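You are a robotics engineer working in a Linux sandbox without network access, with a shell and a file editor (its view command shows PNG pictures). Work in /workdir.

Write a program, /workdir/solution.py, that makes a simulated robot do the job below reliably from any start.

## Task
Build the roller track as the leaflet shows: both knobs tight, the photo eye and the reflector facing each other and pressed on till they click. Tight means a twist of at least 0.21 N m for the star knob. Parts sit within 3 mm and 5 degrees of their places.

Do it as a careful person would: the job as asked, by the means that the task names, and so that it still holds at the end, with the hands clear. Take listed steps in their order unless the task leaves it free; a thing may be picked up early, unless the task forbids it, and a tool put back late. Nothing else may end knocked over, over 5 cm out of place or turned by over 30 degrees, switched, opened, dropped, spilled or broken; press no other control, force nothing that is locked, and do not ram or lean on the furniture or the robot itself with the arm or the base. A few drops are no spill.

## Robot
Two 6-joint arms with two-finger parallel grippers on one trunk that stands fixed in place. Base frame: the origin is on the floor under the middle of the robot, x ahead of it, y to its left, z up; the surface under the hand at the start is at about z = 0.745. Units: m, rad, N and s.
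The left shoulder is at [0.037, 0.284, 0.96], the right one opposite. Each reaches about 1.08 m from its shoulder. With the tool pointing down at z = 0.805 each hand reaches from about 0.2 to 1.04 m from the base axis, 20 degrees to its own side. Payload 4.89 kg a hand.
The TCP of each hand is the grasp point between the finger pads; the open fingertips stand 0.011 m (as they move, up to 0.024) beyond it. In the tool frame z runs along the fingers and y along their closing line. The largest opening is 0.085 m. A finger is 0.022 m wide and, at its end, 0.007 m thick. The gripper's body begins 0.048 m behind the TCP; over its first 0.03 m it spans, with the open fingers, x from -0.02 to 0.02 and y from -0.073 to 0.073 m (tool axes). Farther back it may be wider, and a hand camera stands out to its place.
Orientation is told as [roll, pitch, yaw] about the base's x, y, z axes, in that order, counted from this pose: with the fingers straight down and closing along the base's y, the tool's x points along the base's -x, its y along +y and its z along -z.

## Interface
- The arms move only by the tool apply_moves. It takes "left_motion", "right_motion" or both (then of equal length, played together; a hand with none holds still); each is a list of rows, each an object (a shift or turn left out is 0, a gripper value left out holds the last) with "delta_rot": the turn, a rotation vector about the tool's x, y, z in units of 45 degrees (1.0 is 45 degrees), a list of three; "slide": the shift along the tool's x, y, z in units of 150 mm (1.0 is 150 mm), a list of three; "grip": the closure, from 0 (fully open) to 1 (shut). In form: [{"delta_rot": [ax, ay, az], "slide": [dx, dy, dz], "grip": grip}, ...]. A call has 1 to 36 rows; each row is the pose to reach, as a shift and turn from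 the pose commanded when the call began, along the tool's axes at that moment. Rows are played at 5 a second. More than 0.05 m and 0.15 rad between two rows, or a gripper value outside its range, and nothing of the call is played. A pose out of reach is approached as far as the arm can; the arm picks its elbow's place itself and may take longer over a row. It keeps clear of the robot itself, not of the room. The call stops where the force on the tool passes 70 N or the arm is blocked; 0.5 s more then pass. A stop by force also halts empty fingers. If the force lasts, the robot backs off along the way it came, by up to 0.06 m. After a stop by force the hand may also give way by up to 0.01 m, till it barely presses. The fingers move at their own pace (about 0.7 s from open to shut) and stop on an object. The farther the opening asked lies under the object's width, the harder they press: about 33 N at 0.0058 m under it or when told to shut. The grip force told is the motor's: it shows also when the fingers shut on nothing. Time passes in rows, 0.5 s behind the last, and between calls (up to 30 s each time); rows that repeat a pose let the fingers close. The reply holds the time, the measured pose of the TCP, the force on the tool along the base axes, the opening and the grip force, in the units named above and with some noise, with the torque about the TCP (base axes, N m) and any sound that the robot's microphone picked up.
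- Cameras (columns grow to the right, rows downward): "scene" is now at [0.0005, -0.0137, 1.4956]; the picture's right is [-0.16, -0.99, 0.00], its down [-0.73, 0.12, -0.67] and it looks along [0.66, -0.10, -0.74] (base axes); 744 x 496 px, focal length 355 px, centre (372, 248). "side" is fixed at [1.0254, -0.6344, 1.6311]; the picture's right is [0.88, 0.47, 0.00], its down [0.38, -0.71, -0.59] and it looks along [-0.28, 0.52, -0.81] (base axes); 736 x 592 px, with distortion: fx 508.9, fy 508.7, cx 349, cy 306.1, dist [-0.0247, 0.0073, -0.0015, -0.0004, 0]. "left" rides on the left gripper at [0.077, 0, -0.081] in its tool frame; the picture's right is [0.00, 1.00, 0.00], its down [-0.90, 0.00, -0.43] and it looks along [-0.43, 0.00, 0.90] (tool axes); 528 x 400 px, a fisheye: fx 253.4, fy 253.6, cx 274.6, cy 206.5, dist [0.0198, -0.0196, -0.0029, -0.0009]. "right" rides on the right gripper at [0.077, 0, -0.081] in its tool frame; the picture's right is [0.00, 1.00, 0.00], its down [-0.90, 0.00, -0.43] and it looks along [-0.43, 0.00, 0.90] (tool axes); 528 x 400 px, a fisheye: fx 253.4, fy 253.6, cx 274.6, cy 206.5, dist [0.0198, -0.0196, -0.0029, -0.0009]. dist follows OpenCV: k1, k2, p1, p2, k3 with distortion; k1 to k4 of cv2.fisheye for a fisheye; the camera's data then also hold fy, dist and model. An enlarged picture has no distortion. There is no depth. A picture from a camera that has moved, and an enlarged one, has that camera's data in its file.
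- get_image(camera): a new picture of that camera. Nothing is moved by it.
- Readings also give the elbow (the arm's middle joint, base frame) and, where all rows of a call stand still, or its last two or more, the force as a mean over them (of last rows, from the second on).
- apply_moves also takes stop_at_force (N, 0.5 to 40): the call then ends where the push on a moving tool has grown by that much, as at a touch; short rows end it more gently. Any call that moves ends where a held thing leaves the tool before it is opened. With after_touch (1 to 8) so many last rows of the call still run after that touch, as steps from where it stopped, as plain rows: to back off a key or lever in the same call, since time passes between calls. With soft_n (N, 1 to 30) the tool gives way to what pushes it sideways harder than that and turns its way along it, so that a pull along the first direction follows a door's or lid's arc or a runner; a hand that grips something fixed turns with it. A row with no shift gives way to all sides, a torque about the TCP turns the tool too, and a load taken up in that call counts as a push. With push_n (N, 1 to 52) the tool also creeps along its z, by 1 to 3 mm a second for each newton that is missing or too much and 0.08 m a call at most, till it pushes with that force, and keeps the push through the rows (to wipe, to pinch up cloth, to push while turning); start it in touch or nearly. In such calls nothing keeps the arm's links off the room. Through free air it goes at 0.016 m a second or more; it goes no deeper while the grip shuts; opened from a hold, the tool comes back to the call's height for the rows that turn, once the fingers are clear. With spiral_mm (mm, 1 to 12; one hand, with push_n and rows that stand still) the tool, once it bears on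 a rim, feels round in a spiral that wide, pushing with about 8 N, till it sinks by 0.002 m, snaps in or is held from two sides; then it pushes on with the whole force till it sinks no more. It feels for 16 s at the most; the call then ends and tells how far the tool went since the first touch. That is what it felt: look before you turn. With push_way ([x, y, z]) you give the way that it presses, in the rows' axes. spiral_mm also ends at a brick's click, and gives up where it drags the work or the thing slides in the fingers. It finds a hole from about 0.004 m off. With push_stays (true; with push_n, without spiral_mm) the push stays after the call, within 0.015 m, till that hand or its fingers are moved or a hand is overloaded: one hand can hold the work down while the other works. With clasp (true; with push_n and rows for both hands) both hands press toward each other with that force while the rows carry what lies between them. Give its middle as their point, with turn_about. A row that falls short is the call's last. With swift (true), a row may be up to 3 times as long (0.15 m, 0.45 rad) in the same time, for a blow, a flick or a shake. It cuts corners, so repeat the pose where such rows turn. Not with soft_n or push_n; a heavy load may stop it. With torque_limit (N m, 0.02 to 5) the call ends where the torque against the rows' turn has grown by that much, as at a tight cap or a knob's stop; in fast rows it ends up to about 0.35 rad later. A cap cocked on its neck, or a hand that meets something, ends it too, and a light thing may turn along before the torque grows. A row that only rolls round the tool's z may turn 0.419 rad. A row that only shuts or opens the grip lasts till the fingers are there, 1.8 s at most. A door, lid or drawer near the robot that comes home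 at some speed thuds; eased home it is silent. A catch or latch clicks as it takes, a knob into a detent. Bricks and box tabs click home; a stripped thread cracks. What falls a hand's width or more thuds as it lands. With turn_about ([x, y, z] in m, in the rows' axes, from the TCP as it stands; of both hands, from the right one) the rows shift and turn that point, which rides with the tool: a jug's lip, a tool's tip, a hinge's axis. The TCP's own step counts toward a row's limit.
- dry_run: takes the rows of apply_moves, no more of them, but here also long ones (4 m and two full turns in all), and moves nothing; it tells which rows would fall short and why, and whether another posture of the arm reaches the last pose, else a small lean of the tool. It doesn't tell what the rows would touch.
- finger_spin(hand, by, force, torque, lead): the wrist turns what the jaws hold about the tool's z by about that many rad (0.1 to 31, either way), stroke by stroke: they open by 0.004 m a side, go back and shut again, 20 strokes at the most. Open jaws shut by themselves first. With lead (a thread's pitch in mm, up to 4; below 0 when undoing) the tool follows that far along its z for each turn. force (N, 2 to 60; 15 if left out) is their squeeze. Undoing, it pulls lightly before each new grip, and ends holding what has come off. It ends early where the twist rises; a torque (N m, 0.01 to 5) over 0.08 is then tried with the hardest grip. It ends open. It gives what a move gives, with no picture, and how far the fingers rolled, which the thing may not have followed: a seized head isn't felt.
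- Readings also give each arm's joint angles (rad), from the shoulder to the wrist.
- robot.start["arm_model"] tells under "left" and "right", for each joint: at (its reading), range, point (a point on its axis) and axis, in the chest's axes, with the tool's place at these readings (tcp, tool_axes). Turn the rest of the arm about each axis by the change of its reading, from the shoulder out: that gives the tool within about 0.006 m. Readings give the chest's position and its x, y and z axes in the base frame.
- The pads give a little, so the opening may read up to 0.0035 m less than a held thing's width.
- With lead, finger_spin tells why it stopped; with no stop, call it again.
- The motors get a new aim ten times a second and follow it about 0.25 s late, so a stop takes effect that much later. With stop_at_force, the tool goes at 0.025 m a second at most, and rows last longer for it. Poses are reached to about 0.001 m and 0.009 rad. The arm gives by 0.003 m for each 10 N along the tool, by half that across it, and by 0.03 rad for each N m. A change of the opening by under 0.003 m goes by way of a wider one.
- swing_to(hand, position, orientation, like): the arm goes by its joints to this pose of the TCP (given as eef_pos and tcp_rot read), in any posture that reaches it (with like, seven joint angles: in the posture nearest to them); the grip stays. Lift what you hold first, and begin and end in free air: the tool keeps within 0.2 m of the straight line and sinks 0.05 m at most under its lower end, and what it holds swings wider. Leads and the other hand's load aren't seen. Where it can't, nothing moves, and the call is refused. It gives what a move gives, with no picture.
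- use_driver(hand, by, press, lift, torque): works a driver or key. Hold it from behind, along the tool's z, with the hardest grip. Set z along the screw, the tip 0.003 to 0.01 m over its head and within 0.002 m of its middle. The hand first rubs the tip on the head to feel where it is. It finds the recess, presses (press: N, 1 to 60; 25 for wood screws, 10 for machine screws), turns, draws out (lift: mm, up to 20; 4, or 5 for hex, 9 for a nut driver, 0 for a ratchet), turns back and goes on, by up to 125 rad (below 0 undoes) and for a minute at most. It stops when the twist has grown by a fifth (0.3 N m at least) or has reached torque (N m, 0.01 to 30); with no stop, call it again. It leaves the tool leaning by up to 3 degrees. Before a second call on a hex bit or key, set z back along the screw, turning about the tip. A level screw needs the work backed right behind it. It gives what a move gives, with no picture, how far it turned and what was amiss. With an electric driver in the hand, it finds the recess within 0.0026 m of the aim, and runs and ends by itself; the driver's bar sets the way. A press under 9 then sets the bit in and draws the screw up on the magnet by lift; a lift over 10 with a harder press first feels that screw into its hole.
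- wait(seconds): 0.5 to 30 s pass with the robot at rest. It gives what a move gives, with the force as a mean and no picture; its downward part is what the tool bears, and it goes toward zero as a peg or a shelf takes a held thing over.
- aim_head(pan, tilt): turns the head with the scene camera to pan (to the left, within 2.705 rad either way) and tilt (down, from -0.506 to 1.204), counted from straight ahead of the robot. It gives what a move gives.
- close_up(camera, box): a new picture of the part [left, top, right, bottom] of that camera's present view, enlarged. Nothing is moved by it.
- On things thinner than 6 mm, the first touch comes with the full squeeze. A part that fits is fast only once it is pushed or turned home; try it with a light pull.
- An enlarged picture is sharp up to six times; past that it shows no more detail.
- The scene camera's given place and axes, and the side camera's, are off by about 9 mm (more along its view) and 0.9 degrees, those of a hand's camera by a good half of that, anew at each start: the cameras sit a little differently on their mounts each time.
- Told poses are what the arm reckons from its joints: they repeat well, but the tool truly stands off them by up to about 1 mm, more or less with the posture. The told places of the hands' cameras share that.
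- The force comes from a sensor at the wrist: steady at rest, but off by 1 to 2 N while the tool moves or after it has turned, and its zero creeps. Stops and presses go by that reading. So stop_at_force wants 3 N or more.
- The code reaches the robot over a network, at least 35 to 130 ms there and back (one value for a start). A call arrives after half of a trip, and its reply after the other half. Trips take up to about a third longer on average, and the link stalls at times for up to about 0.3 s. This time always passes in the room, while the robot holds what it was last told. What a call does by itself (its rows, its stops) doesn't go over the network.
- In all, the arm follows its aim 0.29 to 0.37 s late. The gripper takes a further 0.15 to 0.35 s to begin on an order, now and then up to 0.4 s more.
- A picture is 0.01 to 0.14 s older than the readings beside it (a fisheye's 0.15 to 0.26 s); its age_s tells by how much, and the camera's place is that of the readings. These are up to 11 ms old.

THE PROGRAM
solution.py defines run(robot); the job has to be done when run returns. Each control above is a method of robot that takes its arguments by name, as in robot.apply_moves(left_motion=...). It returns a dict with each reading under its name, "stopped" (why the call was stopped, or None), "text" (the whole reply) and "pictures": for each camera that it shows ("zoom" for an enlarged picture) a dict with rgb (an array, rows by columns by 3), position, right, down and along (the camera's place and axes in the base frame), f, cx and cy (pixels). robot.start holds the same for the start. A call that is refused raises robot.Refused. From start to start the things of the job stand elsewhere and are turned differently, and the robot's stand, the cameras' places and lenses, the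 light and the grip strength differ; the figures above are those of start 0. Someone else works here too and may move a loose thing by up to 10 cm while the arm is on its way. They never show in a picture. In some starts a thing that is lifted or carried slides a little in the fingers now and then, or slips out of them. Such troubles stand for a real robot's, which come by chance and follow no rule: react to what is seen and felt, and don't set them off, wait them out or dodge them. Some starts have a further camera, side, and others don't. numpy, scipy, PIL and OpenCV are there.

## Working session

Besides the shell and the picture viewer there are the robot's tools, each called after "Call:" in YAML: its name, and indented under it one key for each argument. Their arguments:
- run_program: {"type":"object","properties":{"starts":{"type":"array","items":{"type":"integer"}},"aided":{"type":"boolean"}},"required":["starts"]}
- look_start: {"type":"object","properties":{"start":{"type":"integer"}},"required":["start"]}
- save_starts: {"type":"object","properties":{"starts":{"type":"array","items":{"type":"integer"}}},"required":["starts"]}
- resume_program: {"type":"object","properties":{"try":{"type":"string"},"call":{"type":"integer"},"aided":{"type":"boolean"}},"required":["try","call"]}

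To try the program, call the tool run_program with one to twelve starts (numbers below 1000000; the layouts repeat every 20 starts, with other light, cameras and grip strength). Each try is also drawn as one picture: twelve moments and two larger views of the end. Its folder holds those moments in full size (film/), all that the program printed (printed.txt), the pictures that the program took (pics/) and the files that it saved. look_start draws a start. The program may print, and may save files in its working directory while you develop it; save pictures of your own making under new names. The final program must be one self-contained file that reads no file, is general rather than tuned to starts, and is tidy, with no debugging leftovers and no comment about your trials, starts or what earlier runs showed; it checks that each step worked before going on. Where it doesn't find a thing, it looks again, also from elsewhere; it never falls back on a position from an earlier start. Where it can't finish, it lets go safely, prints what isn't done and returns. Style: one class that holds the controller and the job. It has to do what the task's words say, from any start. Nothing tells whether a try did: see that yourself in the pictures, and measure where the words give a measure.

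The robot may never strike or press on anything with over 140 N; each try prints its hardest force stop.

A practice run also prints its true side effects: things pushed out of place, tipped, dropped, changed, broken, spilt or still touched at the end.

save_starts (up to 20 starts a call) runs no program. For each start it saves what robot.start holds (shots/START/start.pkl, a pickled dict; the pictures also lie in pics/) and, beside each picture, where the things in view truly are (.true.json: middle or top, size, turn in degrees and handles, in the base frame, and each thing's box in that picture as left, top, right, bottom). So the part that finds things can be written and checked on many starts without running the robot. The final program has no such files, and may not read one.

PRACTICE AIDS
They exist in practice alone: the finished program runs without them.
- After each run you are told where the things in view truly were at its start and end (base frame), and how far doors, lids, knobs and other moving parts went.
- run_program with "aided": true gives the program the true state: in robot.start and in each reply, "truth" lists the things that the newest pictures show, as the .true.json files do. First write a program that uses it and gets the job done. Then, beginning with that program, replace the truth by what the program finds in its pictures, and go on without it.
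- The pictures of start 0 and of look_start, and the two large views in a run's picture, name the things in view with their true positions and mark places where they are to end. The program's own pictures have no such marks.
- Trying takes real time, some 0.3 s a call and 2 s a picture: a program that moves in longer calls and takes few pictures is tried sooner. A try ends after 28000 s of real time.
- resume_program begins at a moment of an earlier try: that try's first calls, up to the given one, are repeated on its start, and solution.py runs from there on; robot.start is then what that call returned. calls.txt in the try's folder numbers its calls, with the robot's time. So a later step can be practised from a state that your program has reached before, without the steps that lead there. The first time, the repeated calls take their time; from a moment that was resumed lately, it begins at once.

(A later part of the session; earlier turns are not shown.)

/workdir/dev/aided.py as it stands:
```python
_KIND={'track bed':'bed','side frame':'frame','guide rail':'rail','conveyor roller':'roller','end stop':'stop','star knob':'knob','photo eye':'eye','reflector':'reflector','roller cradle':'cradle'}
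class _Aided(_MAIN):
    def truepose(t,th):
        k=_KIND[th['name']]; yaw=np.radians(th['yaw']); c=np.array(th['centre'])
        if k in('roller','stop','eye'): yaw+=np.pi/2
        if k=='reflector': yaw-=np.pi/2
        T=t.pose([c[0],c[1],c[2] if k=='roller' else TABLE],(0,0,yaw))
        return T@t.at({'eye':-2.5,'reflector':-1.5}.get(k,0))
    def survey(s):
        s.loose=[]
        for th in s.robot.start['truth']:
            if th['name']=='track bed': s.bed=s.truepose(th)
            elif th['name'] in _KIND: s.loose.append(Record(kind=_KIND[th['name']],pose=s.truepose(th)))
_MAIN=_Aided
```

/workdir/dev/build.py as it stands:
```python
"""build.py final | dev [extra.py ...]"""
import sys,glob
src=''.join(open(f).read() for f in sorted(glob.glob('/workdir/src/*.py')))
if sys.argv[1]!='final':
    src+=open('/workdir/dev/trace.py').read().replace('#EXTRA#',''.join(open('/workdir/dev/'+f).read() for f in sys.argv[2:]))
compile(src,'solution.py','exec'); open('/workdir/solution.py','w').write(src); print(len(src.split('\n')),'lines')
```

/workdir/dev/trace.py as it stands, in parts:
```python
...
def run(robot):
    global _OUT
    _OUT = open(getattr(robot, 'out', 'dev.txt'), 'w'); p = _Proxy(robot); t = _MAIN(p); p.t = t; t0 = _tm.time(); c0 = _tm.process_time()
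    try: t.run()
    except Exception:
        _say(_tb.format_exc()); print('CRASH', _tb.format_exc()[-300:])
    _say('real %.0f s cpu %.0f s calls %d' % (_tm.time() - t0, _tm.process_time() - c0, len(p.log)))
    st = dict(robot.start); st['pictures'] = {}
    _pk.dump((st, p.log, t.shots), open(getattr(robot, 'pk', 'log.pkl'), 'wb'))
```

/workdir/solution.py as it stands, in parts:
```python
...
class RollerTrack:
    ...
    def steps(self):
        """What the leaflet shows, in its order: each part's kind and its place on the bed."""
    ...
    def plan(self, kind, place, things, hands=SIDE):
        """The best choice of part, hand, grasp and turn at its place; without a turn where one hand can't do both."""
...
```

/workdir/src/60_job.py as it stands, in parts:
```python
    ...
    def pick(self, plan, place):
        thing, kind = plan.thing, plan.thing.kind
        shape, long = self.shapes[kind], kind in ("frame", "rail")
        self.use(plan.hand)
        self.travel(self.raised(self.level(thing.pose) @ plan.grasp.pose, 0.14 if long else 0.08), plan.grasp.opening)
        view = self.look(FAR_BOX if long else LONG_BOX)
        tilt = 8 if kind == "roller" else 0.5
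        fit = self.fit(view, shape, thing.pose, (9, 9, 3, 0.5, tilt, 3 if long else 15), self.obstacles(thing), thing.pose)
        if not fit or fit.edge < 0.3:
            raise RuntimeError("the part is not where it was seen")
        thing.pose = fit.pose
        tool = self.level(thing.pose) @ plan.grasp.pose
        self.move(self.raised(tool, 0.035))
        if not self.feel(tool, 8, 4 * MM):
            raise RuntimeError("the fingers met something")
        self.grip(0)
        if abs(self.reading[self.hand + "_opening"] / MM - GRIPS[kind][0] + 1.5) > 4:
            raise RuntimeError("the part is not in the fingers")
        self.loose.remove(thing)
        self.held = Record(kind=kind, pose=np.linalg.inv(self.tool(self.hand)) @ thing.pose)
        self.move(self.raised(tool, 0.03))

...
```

Call:
run_program:
  starts: [0]
  aided: true

```text
start 0: the program crashed; ended at 0 s after 0 calls; force stops 0; side effects: none; picture: runs/009_start0/film.png
truly, at the start (base frame, m): track bed middle [0.609, -0.052, 0.788], turned -80.0 degrees; side frame middle [0.672, -0.247, 0.762], turned 3.0 degrees; guide rail middle [0.779, -0.355, 0.754], turned -6.0 degrees; side frame middle [0.793, -0.298, 0.762], turned -4.0 degrees; guide rail middle [0.699, -0.483, 0.754], turned -158.0 degrees; conveyor roller middle [0.644, 0.34, 0.757], turned -84.0 degrees; conveyor roller middle [0.683, 0.182, 0.763], turned 2.0 degrees; conveyor roller middle [0.735, 0.184, 0.763], turned 2.0 degrees; conveyor roller middle [0.787, 0.186, 0.763], turned 2.0 degrees; conveyor roller middle [0.875, 0.286, 0.757], turned 165.0 degrees; end stop middle [0.755, -0.151, 0.771], turned -10.0 degrees; star knob middle [0.757, 0.012, 0.753], turned 167.0 degrees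; star knob middle [0.861, -0.156, 0.753], turned 152.0 degrees; photo eye middle [0.845, -0.041, 0.76], turned 4.0 degrees; reflector middle [0.843, 0.075, 0.76], turned 78.0 degrees; roller cradle middle [0.735, 0.184, 0.755], turned -88.0 degrees
truly, at the end (base frame, m): track bed middle [0.609, -0.052, 0.788], turned -80.0 degrees; side frame middle [0.672, -0.247, 0.762], turned 3.0 degrees; guide rail middle [0.779, -0.355, 0.754], turned -6.0 degrees; side frame middle [0.793, -0.298, 0.762], turned -4.0 degrees; guide rail middle [0.699, -0.483, 0.754], turned -158.0 degrees; conveyor roller middle [0.644, 0.34, 0.757], turned -84.0 degrees; conveyor roller middle [0.683, 0.182, 0.763], turned 2.0 degrees; conveyor roller middle [0.735, 0.184, 0.763], turned 2.0 degrees; conveyor roller middle [0.787, 0.186, 0.763], turned 2.0 degrees; conveyor roller middle [0.875, 0.286, 0.757], turned 165.0 degrees; end stop middle [0.755, -0.151, 0.771], turned -10.0 degrees; star knob middle [0.757, 0.012, 0.753], turned 167.0 degrees; star knob middle [0.861, -0.156, 0.753], turned 152.0 degrees; photo eye middle [0.845, -0.041, 0.76], turned 4.0 degrees; reflector middle [0.843, 0.075, 0.76], turned 78.0 degrees; roller cradle middle [0.735, 0.184, 0.755], turned -88.0 degrees
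Traceback (most recent call last):
  File "solution.py", line 727, in run
    _OUT = open(getattr(robot, 'out', 'dev.txt'), 'w'); p = _Proxy(robot); t = _MAIN(p); p.t = t; t0 = _tm.time(); c0 = _tm.process_time()
TypeError: expected str, bytes or os.PathLike object, not function
```

```bash
cd /workdir && sed -i "s/getattr(robot, 'out', 'dev.txt')/'dev.txt'/; s/getattr(robot, 'pk', 'log.pkl')/'log.pkl'/" dev/trace.py && python3 dev/build.py dev aided.py exp1.py && cat > /tmp/a.py <<'E'
import pickle,runpy,os,time
os.chdir('/tmp')
g=runpy.run_path('/workdir/solution.py'); import numpy as np
st=pickle.load(open('/workdir/shots/0/start.pkl','rb'))
T,L=pickle.load(open('/workdir/runs/008_start4/log.pkl','rb')); st['truth']=T
class R: start=st; Refused=Exception
t=g['_MAIN'](g['_Proxy'](R)); t.survey()
for kind,place in t.steps():
    t0=time.time(); plan=t.plan(kind,place,[x for x in t.loose if x.kind==kind])
    print(kind,plan.hand,g['_p6'](plan.thing.pose),g['_p6'](plan.grasp.pose),plan.grasp.opening,round(plan.cost,2),plan.turn is None,round(time.time()-t0,2))
    t.loose.remove(plan.thing); t.hand=plan.hand
E
python3 /tmp/a.py
```

```text
734 lines
frame right (749.0 -278.0 745.0)(0.00 0.00 -2.00) (0.0 0.0 36.9)(0.00 180.00 0.00) 0.024 0.55 False 0.11Traceback (most recent call last):
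  File "/tmp/a.py", line 11, in <module>
    t.loose.remove(plan.thing); t.hand=plan.hand
    ~~~~~~~~~~~~~~^^^^^^^^^^^^
ValueError: The truth value of an array with more than one element is ambiguous. Use a.any() or a.all()
```

```bash
cd /workdir && sed -i 's/        self.loose.remove(thing)/        self.loose = [other for other in self.loose if other is not thing]/' src/60_job.py && sed -i 's/t.loose.remove(plan.thing)/t.loose=[x for x in t.loose if x is not plan.thing]/' /tmp/a.py && python3 dev/build.py dev aided.py exp1.py && python3 /tmp/a.py
```

```text
734 lines
frame right (749.0 -278.0 745.0)(0.00 0.00 -2.00) (0.0 0.0 36.9)(0.00 180.00 0.00) 0.024 0.55 False 0.11
frame right (707.0 -242.0 745.0)(0.00 0.00 0.00) (0.0 0.0 36.9)(0.00 180.00 0.00) 0.03 -0.1 False 0.04
roller right (359.0 27.0 757.0)(0.00 0.00 -30.00) (0.0 0.0 14.6)(0.00 180.00 0.00) 0.038 0.0 False 0.62
roller right (740.0 61.0 757.0)(0.00 0.00 -70.00) (0.0 0.0 14.6)(0.00 180.00 0.00) 0.038 0.0 False 0.5
roller left (578.0 350.0 757.0)(0.00 0.00 102.00) (0.0 0.0 14.6)(0.00 180.00 0.00) 0.038 0.1 False 0.36
roller left (741.0 198.0 763.0)(0.00 0.00 90.00) (0.0 0.0 14.6)(0.00 180.00 0.00) 0.038 0.1 False 0.27
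roller left (819.0 215.0 760.0)(0.00 0.00 175.00) (-16.0 0.0 14.6)(180.00 -0.00 0.00) 0.038 0.27 False 0.12
stop left (793.0 -62.0 745.0)(-0.00 -0.00 -172.00) (0.0 0.0 52.8)(0.00 180.00 0.00) 0.034 0.0 False 0.05
rail right (707.0 -328.0 745.0)(0.00 0.00 -4.00) (-42.0 0.0 28.4)(0.00 180.00 0.00) 0.03 0.0 False 0.03
rail right (625.0 -387.0 745.0)(0.00 0.00 2.00) (-42.0 0.0 28.4)(0.00 180.00 0.00) 0.03 -0.1 False 0.01
knob right (760.0 -126.0 745.0)(0.00 0.00 24.00) (0.0 0.0 26.6)(0.00 180.00 0.00) 0.045 0.0 False 0.08
knob right (653.0 -480.0 745.0)(-0.00 -0.00 -99.00) (0.0 0.0 26.6)(0.00 180.00 0.00) 0.045 0.0 False 0.03
eye left (734.8 294.6 745.0)(0.00 0.00 108.00) (0.0 0.0 32.7)(0.00 180.00 0.00) 0.036000000000000004 0.1 False 0.01
reflector left (465.3 27.3 745.0)(0.00 0.00 151.00) (0.0 0.0 32.7)(180.00 -0.00 0.00) 0.036000000000000004 0.0 False 0.02
```

Call:
run_program:
  starts: [0]
  aided: true

```text
start 0: the program ran to its end; ended at 472 s after 233 calls; force stops 0; side effects: none; picture: runs/010_start0/film.png
truly, at the start (base frame, m): track bed middle [0.609, -0.052, 0.788], turned -80.0 degrees; side frame middle [0.672, -0.247, 0.762], turned 3.0 degrees; guide rail middle [0.779, -0.355, 0.754], turned -6.0 degrees; side frame middle [0.793, -0.298, 0.762], turned -4.0 degrees; guide rail middle [0.699, -0.483, 0.754], turned -158.0 degrees; conveyor roller middle [0.644, 0.34, 0.757], turned -84.0 degrees; conveyor roller middle [0.683, 0.182, 0.763], turned 2.0 degrees; conveyor roller middle [0.735, 0.184, 0.763], turned 2.0 degrees; conveyor roller middle [0.787, 0.186, 0.763], turned 2.0 degrees; conveyor roller middle [0.875, 0.286, 0.757], turned 165.0 degrees; end stop middle [0.755, -0.151, 0.771], turned -10.0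 degrees; star knob middle [0.757, 0.012, 0.753], turned 167.0 degrees; star knob middle [0.861, -0.156, 0.753], turned 152.0 degrees; photo eye middle [0.845, -0.041, 0.76], turned 4.0 degrees; reflector middle [0.843, 0.075, 0.76], turned 78.0 degrees; roller cradle middle [0.735, 0.184, 0.755], turned -88.0 degrees
truly, at the end (base frame, m): track bed middle [0.609, -0.052, 0.788], turned -80.0 degrees; side frame middle [0.656, -0.045, 0.78], turned -80.0 degrees; guide rail middle [0.564, -0.06, 0.806], turned -80.0 degrees; side frame middle [0.564, -0.06, 0.78], turned -80.0 degrees; guide rail middle [0.655, -0.044, 0.816], turned -80.0 degrees; conveyor roller middle [0.6, 0.01, 0.791], turned -81.0 degrees; conveyor roller middle [0.592, 0.051, 0.791], turned -80.0 degrees; conveyor roller middle [0.614, -0.073, 0.791], turned -80.0 degrees; conveyor roller middle [0.621, -0.115, 0.791], turned -80.0 degrees; conveyor roller middle [0.607, -0.032, 0.791], turned -80.0 degrees; end stop middle [0.628, -0.156, 0.789], turned -81.0 degrees; star knob middle [0.757, 0.012, 0.753], turned 167.0 degrees; star knob middle [0.861, -0.156, 0.753], turned 152.0 degrees; photo eye middle [0.845, -0.041, 0.76], turned 4.0 degrees; reflector middle [0.843, 0.075, 0.76], turned 78.0 degrees
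```

```bash
cd /workdir && cut -c1-230 runs/010_start0/dev.txt | sed -n '1,150p'
```

```text
> calibrate t=0
  #1 l   (638.5 48.4 275.4) F(0.0 -0.2 0.1) T(0.02 0.01 0.01) o85.1 g0 left joints allow a turn about the tool's z of: [3.316, -2.618]
  #3 l   (638.7 -152.5 274.9) F(-0.1 0.4 0.6) T(-0.05 -0.01 0.00) o85.1 g0 left joints allow a turn about the tool's z of: [3.665, -2.443]
  #5 l   (610.6 -22.3 205.2) F(1.2 -0.4 2.2) T(-0.01 0.21 0.00) o85.1 g0 left joints allow a turn about the tool's z of: [4.887, -1.047]
  #7 l   (610.6 -82.1 205.8) F(-0.7 0.3 -1.9) T(0.02 -0.15 0.01) o85.1 g0 left joints allow a turn about the tool's z of: [2.094, -4.014]
  #8 l   (610.6 -82.1 205.8) F(-0.4 0.4 -1.7) T(0.00 -0.10 0.01) o85.1 g0 left joints allow a turn about the tool's z of: [2.094, -4.014]
    fit bed d(-0.2 -1.1 5.1)(0.25 -0.05 -0.34) e0.62 c1.00 n674
    fit bed d(0.5 -1.4 4.4)(-0.05 -0.28 -0.47) e0.61 c0.82 n643
    fit bed d(0.9 -0.7 4.4)(0.22 0.15 -0.40) e0.64 c0.90 n674
    fit bed d(-0.0 0.2 3.8)(-0.17 0.07 -0.46) e0.67 c0.99 n674
    fit bed d(-0.2 -0.1 0.9)(0.08 0.02 0.04) e0.63 c1.00 n669
    fit bed d(0.4 -0.4 0.7)(0.03 -0.16 -0.06) e0.61 c0.82 n643
    fit bed d(-0.2 0.2 0.3)(0.09 0.25 0.02) e0.64 c0.90 n674
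    fit bed d(-0.2 0.1 -0.1)(-0.05 0.22 -0.02) e0.68 c0.99 n674
mount (-1.4 -1.8 3.9)(-0.14 0.19 0.12) bed (608.8 -52.5 745.0)(0.00 0.00 -80.45)
  #10 l   (411.0 737.4 401.5) F(0.6 0.3 0.7) T(-0.06 0.10 -0.01) o85.1 g0 left joints allow a turn about the tool's z of: [2.443, -3.491]
  #11 l   (401.3 779.5 404.7) F(0.1 -0.4 1.4) T(0.03 0.02 0.00) o85.1 g0 left joints allow a turn about the tool's z of: [2.443, -3.491]
  #12 l   (400.3 779.6 404.6) F(0.4 -0.6 1.0) T(0.06 0.07 0.00) o85.1 g0 left joints allow a turn about the tool's z of: [2.443, -3.491]
> calibrate t=34
  #13 r   (638.9 47.7 275.0) F(0.4 0.4 0.1) T(-0.04 0.06 -0.01) o85.1 g0 right joints allow a turn about the tool's z of: [2.443, -3.491]
  #15 r   (638.6 -152.5 275.1) F(0.6 0.2 -0.5) T(-0.01 0.09 0.00) o85.1 g0 right joints allow a turn about the tool's z of: [2.793, -3.142]
  #17 r   (611.1 -22.7 205.3) F(2.7 -0.7 -1.5) T(0.11 0.44 -0.04) o85.1 g0 right joints allow a turn about the tool's z of: [4.014, -1.92]
  #19 r   (611.1 -82.7 205.0) F(-1.5 1.4 1.1) T(-0.20 -0.28 0.04) o85.1 g0 right joints allow a turn about the tool's z of: [1.222, -4.887]
  #20 r   (611.1 -82.7 205.0) F(-1.4 1.9 1.1) T(-0.25 -0.27 0.05) o85.1 g0 right joints allow a turn about the tool's z of: [1.222, -4.887]
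    fit bed d(-1.3 2.4 -1.1)(-0.20 0.02 -0.25) e0.56 c1.00 n686
    fit bed d(-0.9 4.5 -5.3)(0.75 0.04 -0.35) e0.55 c0.85 n676
    fit bed d(-2.6 -1.0 -1.8)(0.17 -0.18 -0.22) e0.61 c0.89 n674
    fit bed d(3.1 2.4 -2.1)(-0.13 0.67 -0.27) e0.65 c0.99 n677
    fit bed d(-0.6 -0.1 0.6)(-0.05 0.29 0.01) e0.56 c1.00 n686
    fit bed d(-0.6 0.0 -0.1)(0.35 -0.02 -0.27) e0.56 c0.84 n665
    fit bed d(-0.1 -0.1 0.9)(-0.17 -0.02 0.03) e0.61 c0.89 n674
    fit bed d(0.0 0.3 0.5)(0.26 0.56 -0.01) e0.65 c0.99 n677
mount (-4.0 -2.0 -3.3)(-0.15 0.43 -0.17) bed (609.3 -52.8 745.0)(0.00 0.00 -80.40)
  #22 r   (400.2 -200.3 32.1) F(0.5 0.3 0.3) T(-0.04 0.07 0.01) o0.0 g20 right joints allow a turn about the tool's z of: [2.793, -3.142]
  #23 r   (400.2 -200.3 32.2) F(0.5 0.5 0.0) T(-0.06 0.06 0.01) o0.0 g20 right joints allow a turn about the tool's z of: [2.793, -3.142]
  #24 r   (400.4 -200.1 25.8) F(0.5 0.4 -0.2) T(-0.04 0.08 0.00) o0.0 g20 right joints allow a turn about the tool's z of: [2.793, -3.142]
  #25 r   (400.3 -200.2 25.0) F(0.8 0.8 0.2) T(-0.10 0.11 0.00) o0.0 g21 right joints allow a turn about the tool's z of: [2.793, -3.142]
  #26 r   (400.7 -200.1 23.8) F(0.3 0.7 -0.1) T(-0.09 0.04 0.01) o0.0 g20 right joints allow a turn about the tool's z of: [2.793, -3.142]
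  #27 r   (400.7 -200.1 23.8) F(0.0 0.6 2.6) T(-0.11 0.09 0.01) o0.0 g21 right joints allow a turn about the tool's z of: [2.793, -3.142]
  #28 r   (400.7 -200.1 23.7) F(-0.8 0.4 5.5) T(-0.12 0.12 0.01) o0.0 g20 right joints allow a turn about the tool's z of: [2.793, -3.142]
  #29 r   (400.7 -200.1 23.7) F(-1.3 -0.1 8.5) T(-0.09 0.17 0.01) o0.0 g20 right joints allow a turn about the tool's z of: [2.793, -3.142]
  #30 r   (400.7 -200.1 23.7) F(-2.0 -0.1 11.5) T(-0.14 0.18 -0.01) o0.0 g20 right joints allow a turn about the tool's z of: [2.793, -3.142]
  #31 r   (400.7 -200.0 23.7) F(-2.6 -0.6 14.2) T(-0.11 0.18 0.03) o0.0 g20 right joints allow a turn about the tool's z of: [2.793, -3.142]
  #32 r   (399.5 -200.2 50.1) F(0.3 0.6 -0.1) T(-0.08 0.05 -0.02) o0.0 g20 right joints allow a turn about the tool's z of: [2.793, -3.142]
  #33 r   (400.0 -200.1 32.0) F(0.4 0.6 0.1) T(-0.08 0.07 0.01) o30.0 g0 right joints allow a turn about the tool's z of: [2.793, -3.142]
  #34 r   (400.0 -200.1 32.0) F(0.6 0.5 0.3) T(-0.06 0.09 0.01) o30.0 g0 right joints allow a turn about the tool's z of: [2.793, -3.142]
  #35 r   (400.0 -200.0 26.0) F(0.6 0.6 -0.2) T(-0.08 0.09 0.01) o30.0 g0 right joints allow a turn about the tool's z of: [2.793, -3.142]
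  #36 r   (400.2 -200.1 24.7) F(0.7 0.3 -0.6) T(-0.04 0.10 0.00) o30.0 g0 right joints allow a turn about the tool's z of: [2.793, -3.142]
  #37 r   (400.1 -200.0 23.9) F(0.4 0.0 -0.1) T(0.01 0.04 0.01) o30.0 g0 right joints allow a turn about the tool's z of: [2.793, -3.142]
  #38 r   (400.2 -200.0 23.4) F(0.4 0.1 1.5) T(0.00 0.06 0.01) o30.0 g0 right joints allow a turn about the tool's z of: [2.793, -3.142]
  #39 r   (400.2 -200.1 23.4) F(0.1 0.1 3.0) T(-0.01 0.07 0.01) o30.0 g0 right joints allow a turn about the tool's z of: [2.793, -3.142]
  #40 r   (400.2 -200.0 23.4) F(0.0 0.0 6.2) T(-0.03 0.15 0.01) o30.0 g0 right joints allow a turn about the tool's z of: [2.793, -3.142]
  #41 r   (399.9 -200.0 23.3) F(-1.1 -0.2 8.5) T(-0.03 0.12 0.00) o30.0 g0 right joints allow a turn about the tool's z of: [2.793, -3.142]
  #42 r   (399.9 -199.9 23.3) F(-1.6 -0.2 11.7) T(-0.07 0.15 0.00) o30.4 g0 right joints allow a turn about the tool's z of: [2.793, -3.142]
  #43 r   (399.7 -200.2 49.7) F(0.8 0.3 -0.5) T(-0.03 0.11 0.01) o30.0 g0 right joints allow a turn about the tool's z of: [2.793, -3.142]
plan frame right (793.0 -298.0 745.0)(0.00 0.00 -4.00) (0.0 0.0 36.9)(0.00 180.00 0.00) 0.03 -0.09715036433641806 False
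> pick   t=93
  #44 r   (793.3 -298.2 176.8) F(0.1 0.5 -0.8) T(-0.07 0.01 0.00) o30.0 g0 right joints allow a turn about the tool's z of: [2.967, -2.967]
    fit frame d(0.2 0.0 -1.0)(0.00 0.20 0.51) e0.74 c1.00 n444
  #46 r   (793.3 -298.4 70.7) F(0.1 0.0 -0.1) T(0.01 0.00 0.00) o30.0 g0 right joints allow a turn about the tool's z of: [2.967, -2.967]
  #47 r  {'stop_at_force': 8} (793.3 -298.5 36.2) F(-0.4 0.4 0.0) T(-0.07 -0.07 0.00) o30.0 g0 right joints allow a turn about the tool's z of: [2.967, -2.967]
  #48 r   (793.2 -298.5 36.3) F(-1.0 0.2 1.0) T(-0.05 -0.09 -0.03) o16.0 g32 right joints allow a turn about the tool's z of: [2.967, -2.967]
  #49 r   (793.5 -297.9 65.6) F(-0.2 -0.3 -4.1) T(0.04 -0.03 0.00) o16.0 g33 right joints allow a turn about the tool's z of: [2.967, -2.967]
  #50 r   (563.6 -60.2 131.2) F(-1.3 1.6 -2.7) T(-0.25 -0.24 0.06) o16.0 g33 right joints allow a turn about the tool's z of: [1.222, -4.712]
    fit frame d(0.7 -0.9 -0.1)(0.10 0.11 0.19) e0.72 c0.86 n261
    fit bed d(0.2 -0.3 0.0)(-0.13 0.21 0.06) e0.77 c1.00 n292
  #52 r   (564.5 -60.6 130.9) F(-1.9 1.6 -2.5) T(-0.25 -0.32 0.07) o16.0 g32 right joints allow a turn about the tool's z of: [1.222, -4.712]
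    fit frame d(-0.0 0.0 0.0)(0.00 0.01 0.00) e0.72 c0.86 n261
    fit bed d(0.2 -0.1 -0.1)(-0.06 0.08 0.04) e0.77 c1.00 n292
  #54 r   (564.7 -60.4 131.9) F(-1.7 1.5 -2.2) T(-0.22 -0.29 0.05) o16.0 g33 right joints allow a turn about the tool's z of: [1.222, -4.712]
held (-0.7 0.3 0.4)(-0.22 -0.32 -0.08) goal (564.1 -60.2 798.5)(-116.00 -137.31 0.53)
  #55 r  {'stop_at_force': 6} (564.3 -60.4 108.4) F(0.7 0.2 -4.1) T(-0.03 0.10 0.01) o16.0 g33 right joints allow a turn about the tool's z of: [1.222, -4.712]
  #57 r  {'stop_at_force': 8} (564.5 -60.6 57.8) F(-0.3 -0.7 -3.8) T(0.10 -0.04 0.00) o16.0 g33 right joints allow a turn about the tool's z of: [1.222, -4.712]
  #58 r  {'stop_at_force': 6} (564.6 -60.7 54.2) F(-0.1 0.4 -1.3) T(-0.09 0.00 0.02) o16.0 g32 right joints allow a turn about the tool's z of: [1.222, -4.712] | stopped in row 6 (right hand): the force on the tool changed by as m
  #59 r   (564.6 -60.7 54.2) F(-0.1 0.1 0.5) T(0.00 -0.02 0.00) o22.4 g0 right joints allow a turn about the tool's z of: [1.222, -4.712]
  #60 r   (564.0 -60.7 124.4) F(0.3 0.4 0.0) T(-0.06 0.04 -0.01) o22.4 g0 right joints allow a turn about the tool's z of: [1.222, -4.712]
    fit frame d(0.1 0.1 0.8)(0.00 -0.01 0.01) e0.79 c0.99 n352
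plan frame right (672.0 -247.0 745.0)(0.00 0.00 3.00) (0.0 0.0 36.9)(0.00 180.00 0.00) 0.03 -0.08585935288596243 False
> pick   t=128
  #62 r   (671.7 -246.7 177.2) F(1.5 -0.6 -1.8) T(0.11 0.28 -0.05) o29.6 g0 right joints allow a turn about the tool's z of: [2.967, -2.967]
    fit frame d(-0.1 -0.2 -0.9)(0.00 0.18 0.22) e0.75 c0.99 n444
  #64 r   (672.1 -246.6 71.1) F(1.5 -0.7 -1.8) T(0.11 0.28 -0.06) o29.6 g0 right joints allow a turn about the tool's z of: [2.967, -2.967]
  #65 r  {'stop_at_force': 8} (672.0 -246.5 36.6) F(0.5 0.6 0.3) T(-0.08 0.07 0.00) o29.6 g0 right joints allow a turn about the tool's z of: [2.967, -2.967]
  #66 r   (672.0 -246.6 36.7) F(-0.7 0.1 1.3) T(-0.04 0.04 -0.08) o16.0 g32 right joints allow a turn about the tool's z of: [2.967, -2.967]
  #67 r   (672.1 -246.8 66.4) F(0.4 -0.3 -3.1) T(0.04 0.05 -0.01) o16.0 g33 right joints allow a turn about the tool's z of: [2.967, -2.967]
  #68 r   (654.9 -45.3 131.7) F(-1.4 0.8 -2.1) T(-0.11 -0.27 0.06) o16.0 g32 right joints allow a turn about the tool's z of: [1.222, -4.712]
    fit frame d(0.6 0.3 -0.0)(0.20 0.14 0.19) e0.71 c0.85 n261
    fit bed d(-0.1 -0.0 0.7)(0.04 -0.18 -0.01) e0.81 c1.00 n119
  #70 r   (655.2 -44.4 132.6) F(-1.3 0.7 -2.0) T(-0.11 -0.25 0.04) o16.0 g32 right joints allow a turn about the tool's z of: [1.222, -4.712]
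    fit frame d(0.0 -0.0 -0.0)(-0.03 -0.01 0.01) e0.72 c0.87 n261
    fit bed d(0.1 0.0 0.3)(0.03 -0.15 0.02) e0.79 c1.00 n119
  #72 r   (655.2 -44.4 132.6) F(-1.1 1.1 -2.1) T(-0.15 -0.22 0.05) o16.0 g33 right joints allow a turn about the tool's z of: [1.222, -4.712]
held (-0.5 0.4 0.7)(0.11 -0.32 -0.04) goal (654.7 -44.7 799.5)(115.92 137.35 -0.38)
  #73 r  {'stop_at_force': 6} (654.9 -44.4 110.1) F(0.3 0.2 -3.5) T(-0.02 0.03 -0.01) o16.0 g33 right joints allow a turn about the tool's z of: [1.222, -4.712]
  #75 r  {'stop_at_force': 8} (655.1 -44.4 59.0) F(0.0 0.0 -3.6) T(-0.02 -0.02 -0.01) o16.0 g33 right joints allow a turn about the tool's z of: [1.222, -4.712]
  #76 r  {'stop_at_force': 6} (654.9 -44.4 54.6) F(-0.4 -0.3 -2.3) T(0.04 -0.01 0.02) o16.0 g33 right joints allow a turn about the tool's z of: [1.222, -4.712] | stopped in row 6 (right hand): the force on the tool changed by as 
  #77 r   (654.9 -44.4 54.5) F(-0.1 -0.2 -0.3) T(0.04 -0.01 0.01) o22.4 g0 right joints allow a turn about the tool's z of: [1.222, -4.712]
  #78 r   (654.9 -44.3 124.5) F(0.1 0.1 -0.5) T(-0.03 0.01 -0.01) o22.8 g0 right joints allow a turn about the tool's z of: [1.222, -4.712]
    fit frame d(-0.7 0.2 0.1)(0.00 0.37 -0.17) e0.78 c0.99 n352
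plan roller right (683.0 182.0 763.0)(0.00 0.00 92.00) (0.0 0.0 14.6)(0.00 180.00 0.00) 0.038 0.08952947469345615 False
> pick   t=163
  #80 r   (682.9 182.1 112.2) F(2.8 -2.2 -2.4) T(0.33 0.53 -0.09) o37.6 g0 right joints allow a turn about the tool's z of: [4.014, -1.92]
  #81 r   (682.8 182.1 112.2) F(2.3 -2.2 -2.8) T(0.32 0.46 -0.09) o37.6 g0 right joints allow a turn about the tool's z of: [4.014, -1.92]
    fit roller d(1.2 0.4 -3.6)(-0.00 0.02 0.45) e0.60 c0.67 n218
  #83 r   (682.1 183.3 64.2) F(3.1 -2.3 -2.8) T(0.35 0.58 -0.08) o37.6 g0 right joints allow a turn about the tool's z of: [4.014, -1.92]
  #84 r  {'stop_at_force': 8} (682.3 183.3 28.8) F(-0.5 -0.2 -0.1) T(0.03 -0.07 0.00) o37.6 g0 right joints allow a turn about the tool's z of: [4.014, -1.92]
  #85 r   (682.3 183.3 28.9) F(-0.6 -0.7 0.3) T(0.12 -0.08 0.01) o23.6 g33 right joints allow a turn about the tool's z of: [4.014, -1.92]
  #86 r   (682.5 183.3 58.4) F(-0.9 -0.1 -1.0) T(0.00 -0.13 -0.02) o23.6 g33 right joints allow a turn about the tool's z of: [4.014, -1.92]
  #87 r   (591.4 50.6 81.2) F(-1.7 0.9 0.5) T(-0.14 -0.31 0.03) o23.6 g33 right joints allow a turn about the tool's z of: [2.618, -3.316]
    fit roller d(-0.5 -0.2 2.0)(-0.09 0.93 0.13) e0.58 c0.66 n198
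    fit bed d(-0.8 2.5 -2.7)(0.16 -0.08 -0.27) e0.62 c0.54 n250
  #89 r   (594.1 52.4 76.0) F(-2.0 0.8 0.7) T(-0.12 -0.35 0.05) o23.6 g33 right joints allow a turn about the tool's z of: [2.618, -3.316]
    fit roller d(-0.1 -0.0 0.1)(-0.04 0.07 0.04) e0.60 c0.65 n198
    fit bed d(0.1 0.2 0.1)(0.35 0.08 0.13) e0.67 c0.59 n242
  #91 r   (594.1 52.4 76.0) F(-2.1 0.7 0.7) T(-0.11 -0.36 0.04) o23.6 g33 right joints allow a turn about the tool's z of: [2.618, -3.316]
held (0.8 0.5 -2.3)(0.25 -1.14 -0.03) goal (594.1 52.0 799.5)(-14.83 177.88 0.51)
  #92 r  {'stop_at_force': 8} (594.2 52.1 58.5) F(0.6 0.0 -0.9) T(0.00 0.10 0.01) o23.6 g32 right joints allow a turn about the tool's z of: [2.618, -3.316]
  #93 r  {'stop_at_force': 6} (594.2 52.1 58.2) F(0.0 0.6 1.3) T(-0.09 0.06 -0.02) o23.6 g33 right joints allow a turn about the tool's z of: [2.618, -3.316] | stopped in row 4 (right hand): the force on the tool changed by as muc
  #94 r   (594.2 52.1 58.2) F(-0.1 0.8 0.9) T(-0.12 -0.02 -0.02) o31.2 g0 right joints allow a turn about the tool's z of: [2.618, -3.316]
  #95 r   (594.1 52.0 128.4) F(-0.1 0.3 0.5) T(-0.04 -0.02 -0.02) o31.2 g0 right joints allow a turn about the tool's z of: [2.618, -3.316]
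    fit roller d(0.9 0.1 0.4)(0.02 0.32 0.61) e0.66 c0.77 n207
plan roller left (644.0 340.0 757.0)(0.00 0.00 6.00) (0.0 0.0 14.6)(0.00 180.00 0.00) 0.038 0.10127263380133981 False
> pick   t=198
  #97 r   (417.7 -694.4 401.7) F(-0.4 0.6 1.6) T(-0.09 -0.07 0.01) o31.2 g0 right joints allow a turn about the tool's z of: [3.491, -2.618]
  #98 r   (398.1 -777.8 408.3) F(-0.6 1.5 1.3) T(-0.21 -0.09 0.00) o31.2 g0 right joints allow a turn about the tool's z of: [3.491, -2.443]
  #99 r   (399.5 -780.2 405.4) F(-1.0 1.4 1.3) T(-0.20 -0.18 0.03) o31.2 g0 right joints allow a turn about the tool's z of: [3.491, -2.443]
  #100 l   (642.6 339.8 105.1) F(-0.2 -0.1 0.2) T(0.03 -0.03 0.00) o38.0 g0 left joints allow a turn about the tool's z of: [2.967, -2.967]
  #101 l   (643.5 339.7 106.0) F(-0.2 -0.3 0.4) T(0.03 -0.03 0.01) o38.0 g0 left joints allow a turn about the tool's z of: [2.967, -2.967]
    fit roller d(-0.2 0.3 -2.1)(-0.01 0.64 0.42) e0.66 c0.76 n230
  #103 l   (643.0 339.7 58.7) F(0.4 -0.1 0.1) T(0.02 0.05 0.00) o38.0 g0 left joints allow a turn about the tool's z of: [2.967, -2.967]
  #104 l  {'stop_at_force': 8} (643.5 339.8 24.0) F(-0.2 0.2 -0.3) T(-0.03 -0.03 -0.01) o38.0 g0 left joints allow a turn about the tool's z of: [2.967, -2.967]
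  #105 l   (643.5 339.8 24.1) F(-0.1 0.2 -0.2) T(-0.02 0.00 0.00) o23.2 g33 left joints allow a turn about the tool's z of: [2.967, -2.967]
  #106 l   (643.2 339.7 53.5) F(-0.3 -0.3 -2.1) T(0.05 -0.03 -0.01) o23.2 g32 left joints allow a turn about the tool's z of: [2.967, -2.967]
  #107 l   (599.7 9.6 77.7) F(-0.1 -0.5 -0.6) T(0.07 -0.01 -0.01) o23.2 g32 left joints allow a turn about the tool's z of: [3.665, -2.443]
  #108 l   (599.6 9.6 77.4) F(0.0 -0.2 -1.1) T(0.02 0.01 0.00) o23.2 g33 left joints allow a turn about the tool's z of: [3.665, -2.443]
  #109 l   (600.6 9.7 78.8) F(-0.5 -0.2 -1.9) T(0.02 -0.07 0.00) o23.2 g33 left joints allow a turn about the tool's z of: [3.665, -2.443]
    fit roller d(-0.3 -0.2 0.5)(-0.01 0.17 0.06) e0.64 c0.63 n186
    fit bed d(-1.1 -1.2 0.4)(0.09 -0.08 0.01) e0.71 c0.47 n296
  #111 l   (599.0 9.9 78.4) F(-0.7 0.6 -1.0) T(-0.07 -0.09 -0.01) o23.2 g33 left joints allow a turn about the tool's z of: [3.665, -2.443]
    fit roller d(0.1 0.0 -0.1)(-0.01 -0.04 0.03) e0.64 c0.63 n187
    fit bed d(-0.1 0.1 -0.2)(0.10 -0.07 -0.05) e0.69 c0.54 n296
  #113 l   (599.0 9.9 78.4) F(-0.4 0.2 -1.1) T(-0.02 -0.05 0.00) o23.2 g33 left joints allow a turn about the tool's z of: [3.665, -2.443]
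held (-0.0 -0.2 -0.8)(0.31 -0.77 0.03) goal (598.9 10.7 801.1)(-14.88 178.05 0.35)
  #114 l  {'stop_at_force': 8} (599.2 10.7 59.6) F(-0.3 -0.9 0.1) T(0.06 -0.05 0.02) o23.2 g32 left joints allow a turn about the tool's z of: [3.665, -2.443]
  #115 l  {'stop_at_force': 6} (599.3 10.6 59.1) F(0.2 0.2 0.2) T(-0.02 0.02 0.00) o23.2 g33 left joints allow a turn about the tool's z of: [3.665, -2.443] | stopped in row 4 (left hand): the force on the tool changed by as much 
  #116 l   (599.2 10.5 59.2) F(-0.1 0.1 0.3) T(0.00 -0.03 -0.01) o31.2 g0 left joints allow a turn about the tool's z of: [3.665, -2.443]
  #117 l   (598.4 10.5 129.3) F(0.4 -0.1 0.1) T(0.01 0.05 -0.01) o31.2 g0 left joints allow a turn about the tool's z of: [3.665, -2.443]
  #118 l   (598.5 10.5 129.2) F(-0.2 0.7 0.3) T(-0.11 -0.03 -0.02) o31.2 g0 left joints allow a turn about the tool's z of: [3.665, -2.443]
    fit roller d(0.1 -0.5 2.7)(0.04 1.79 -0.08) e0.69 c0.75 n215
plan roller left (875.0 286.0 757.0)(-0.00 -0.00 -105.00) (0.0 0.0 14.6)(0.00 180.00 0.00) 0.038 0.0012726338013398079 False
```

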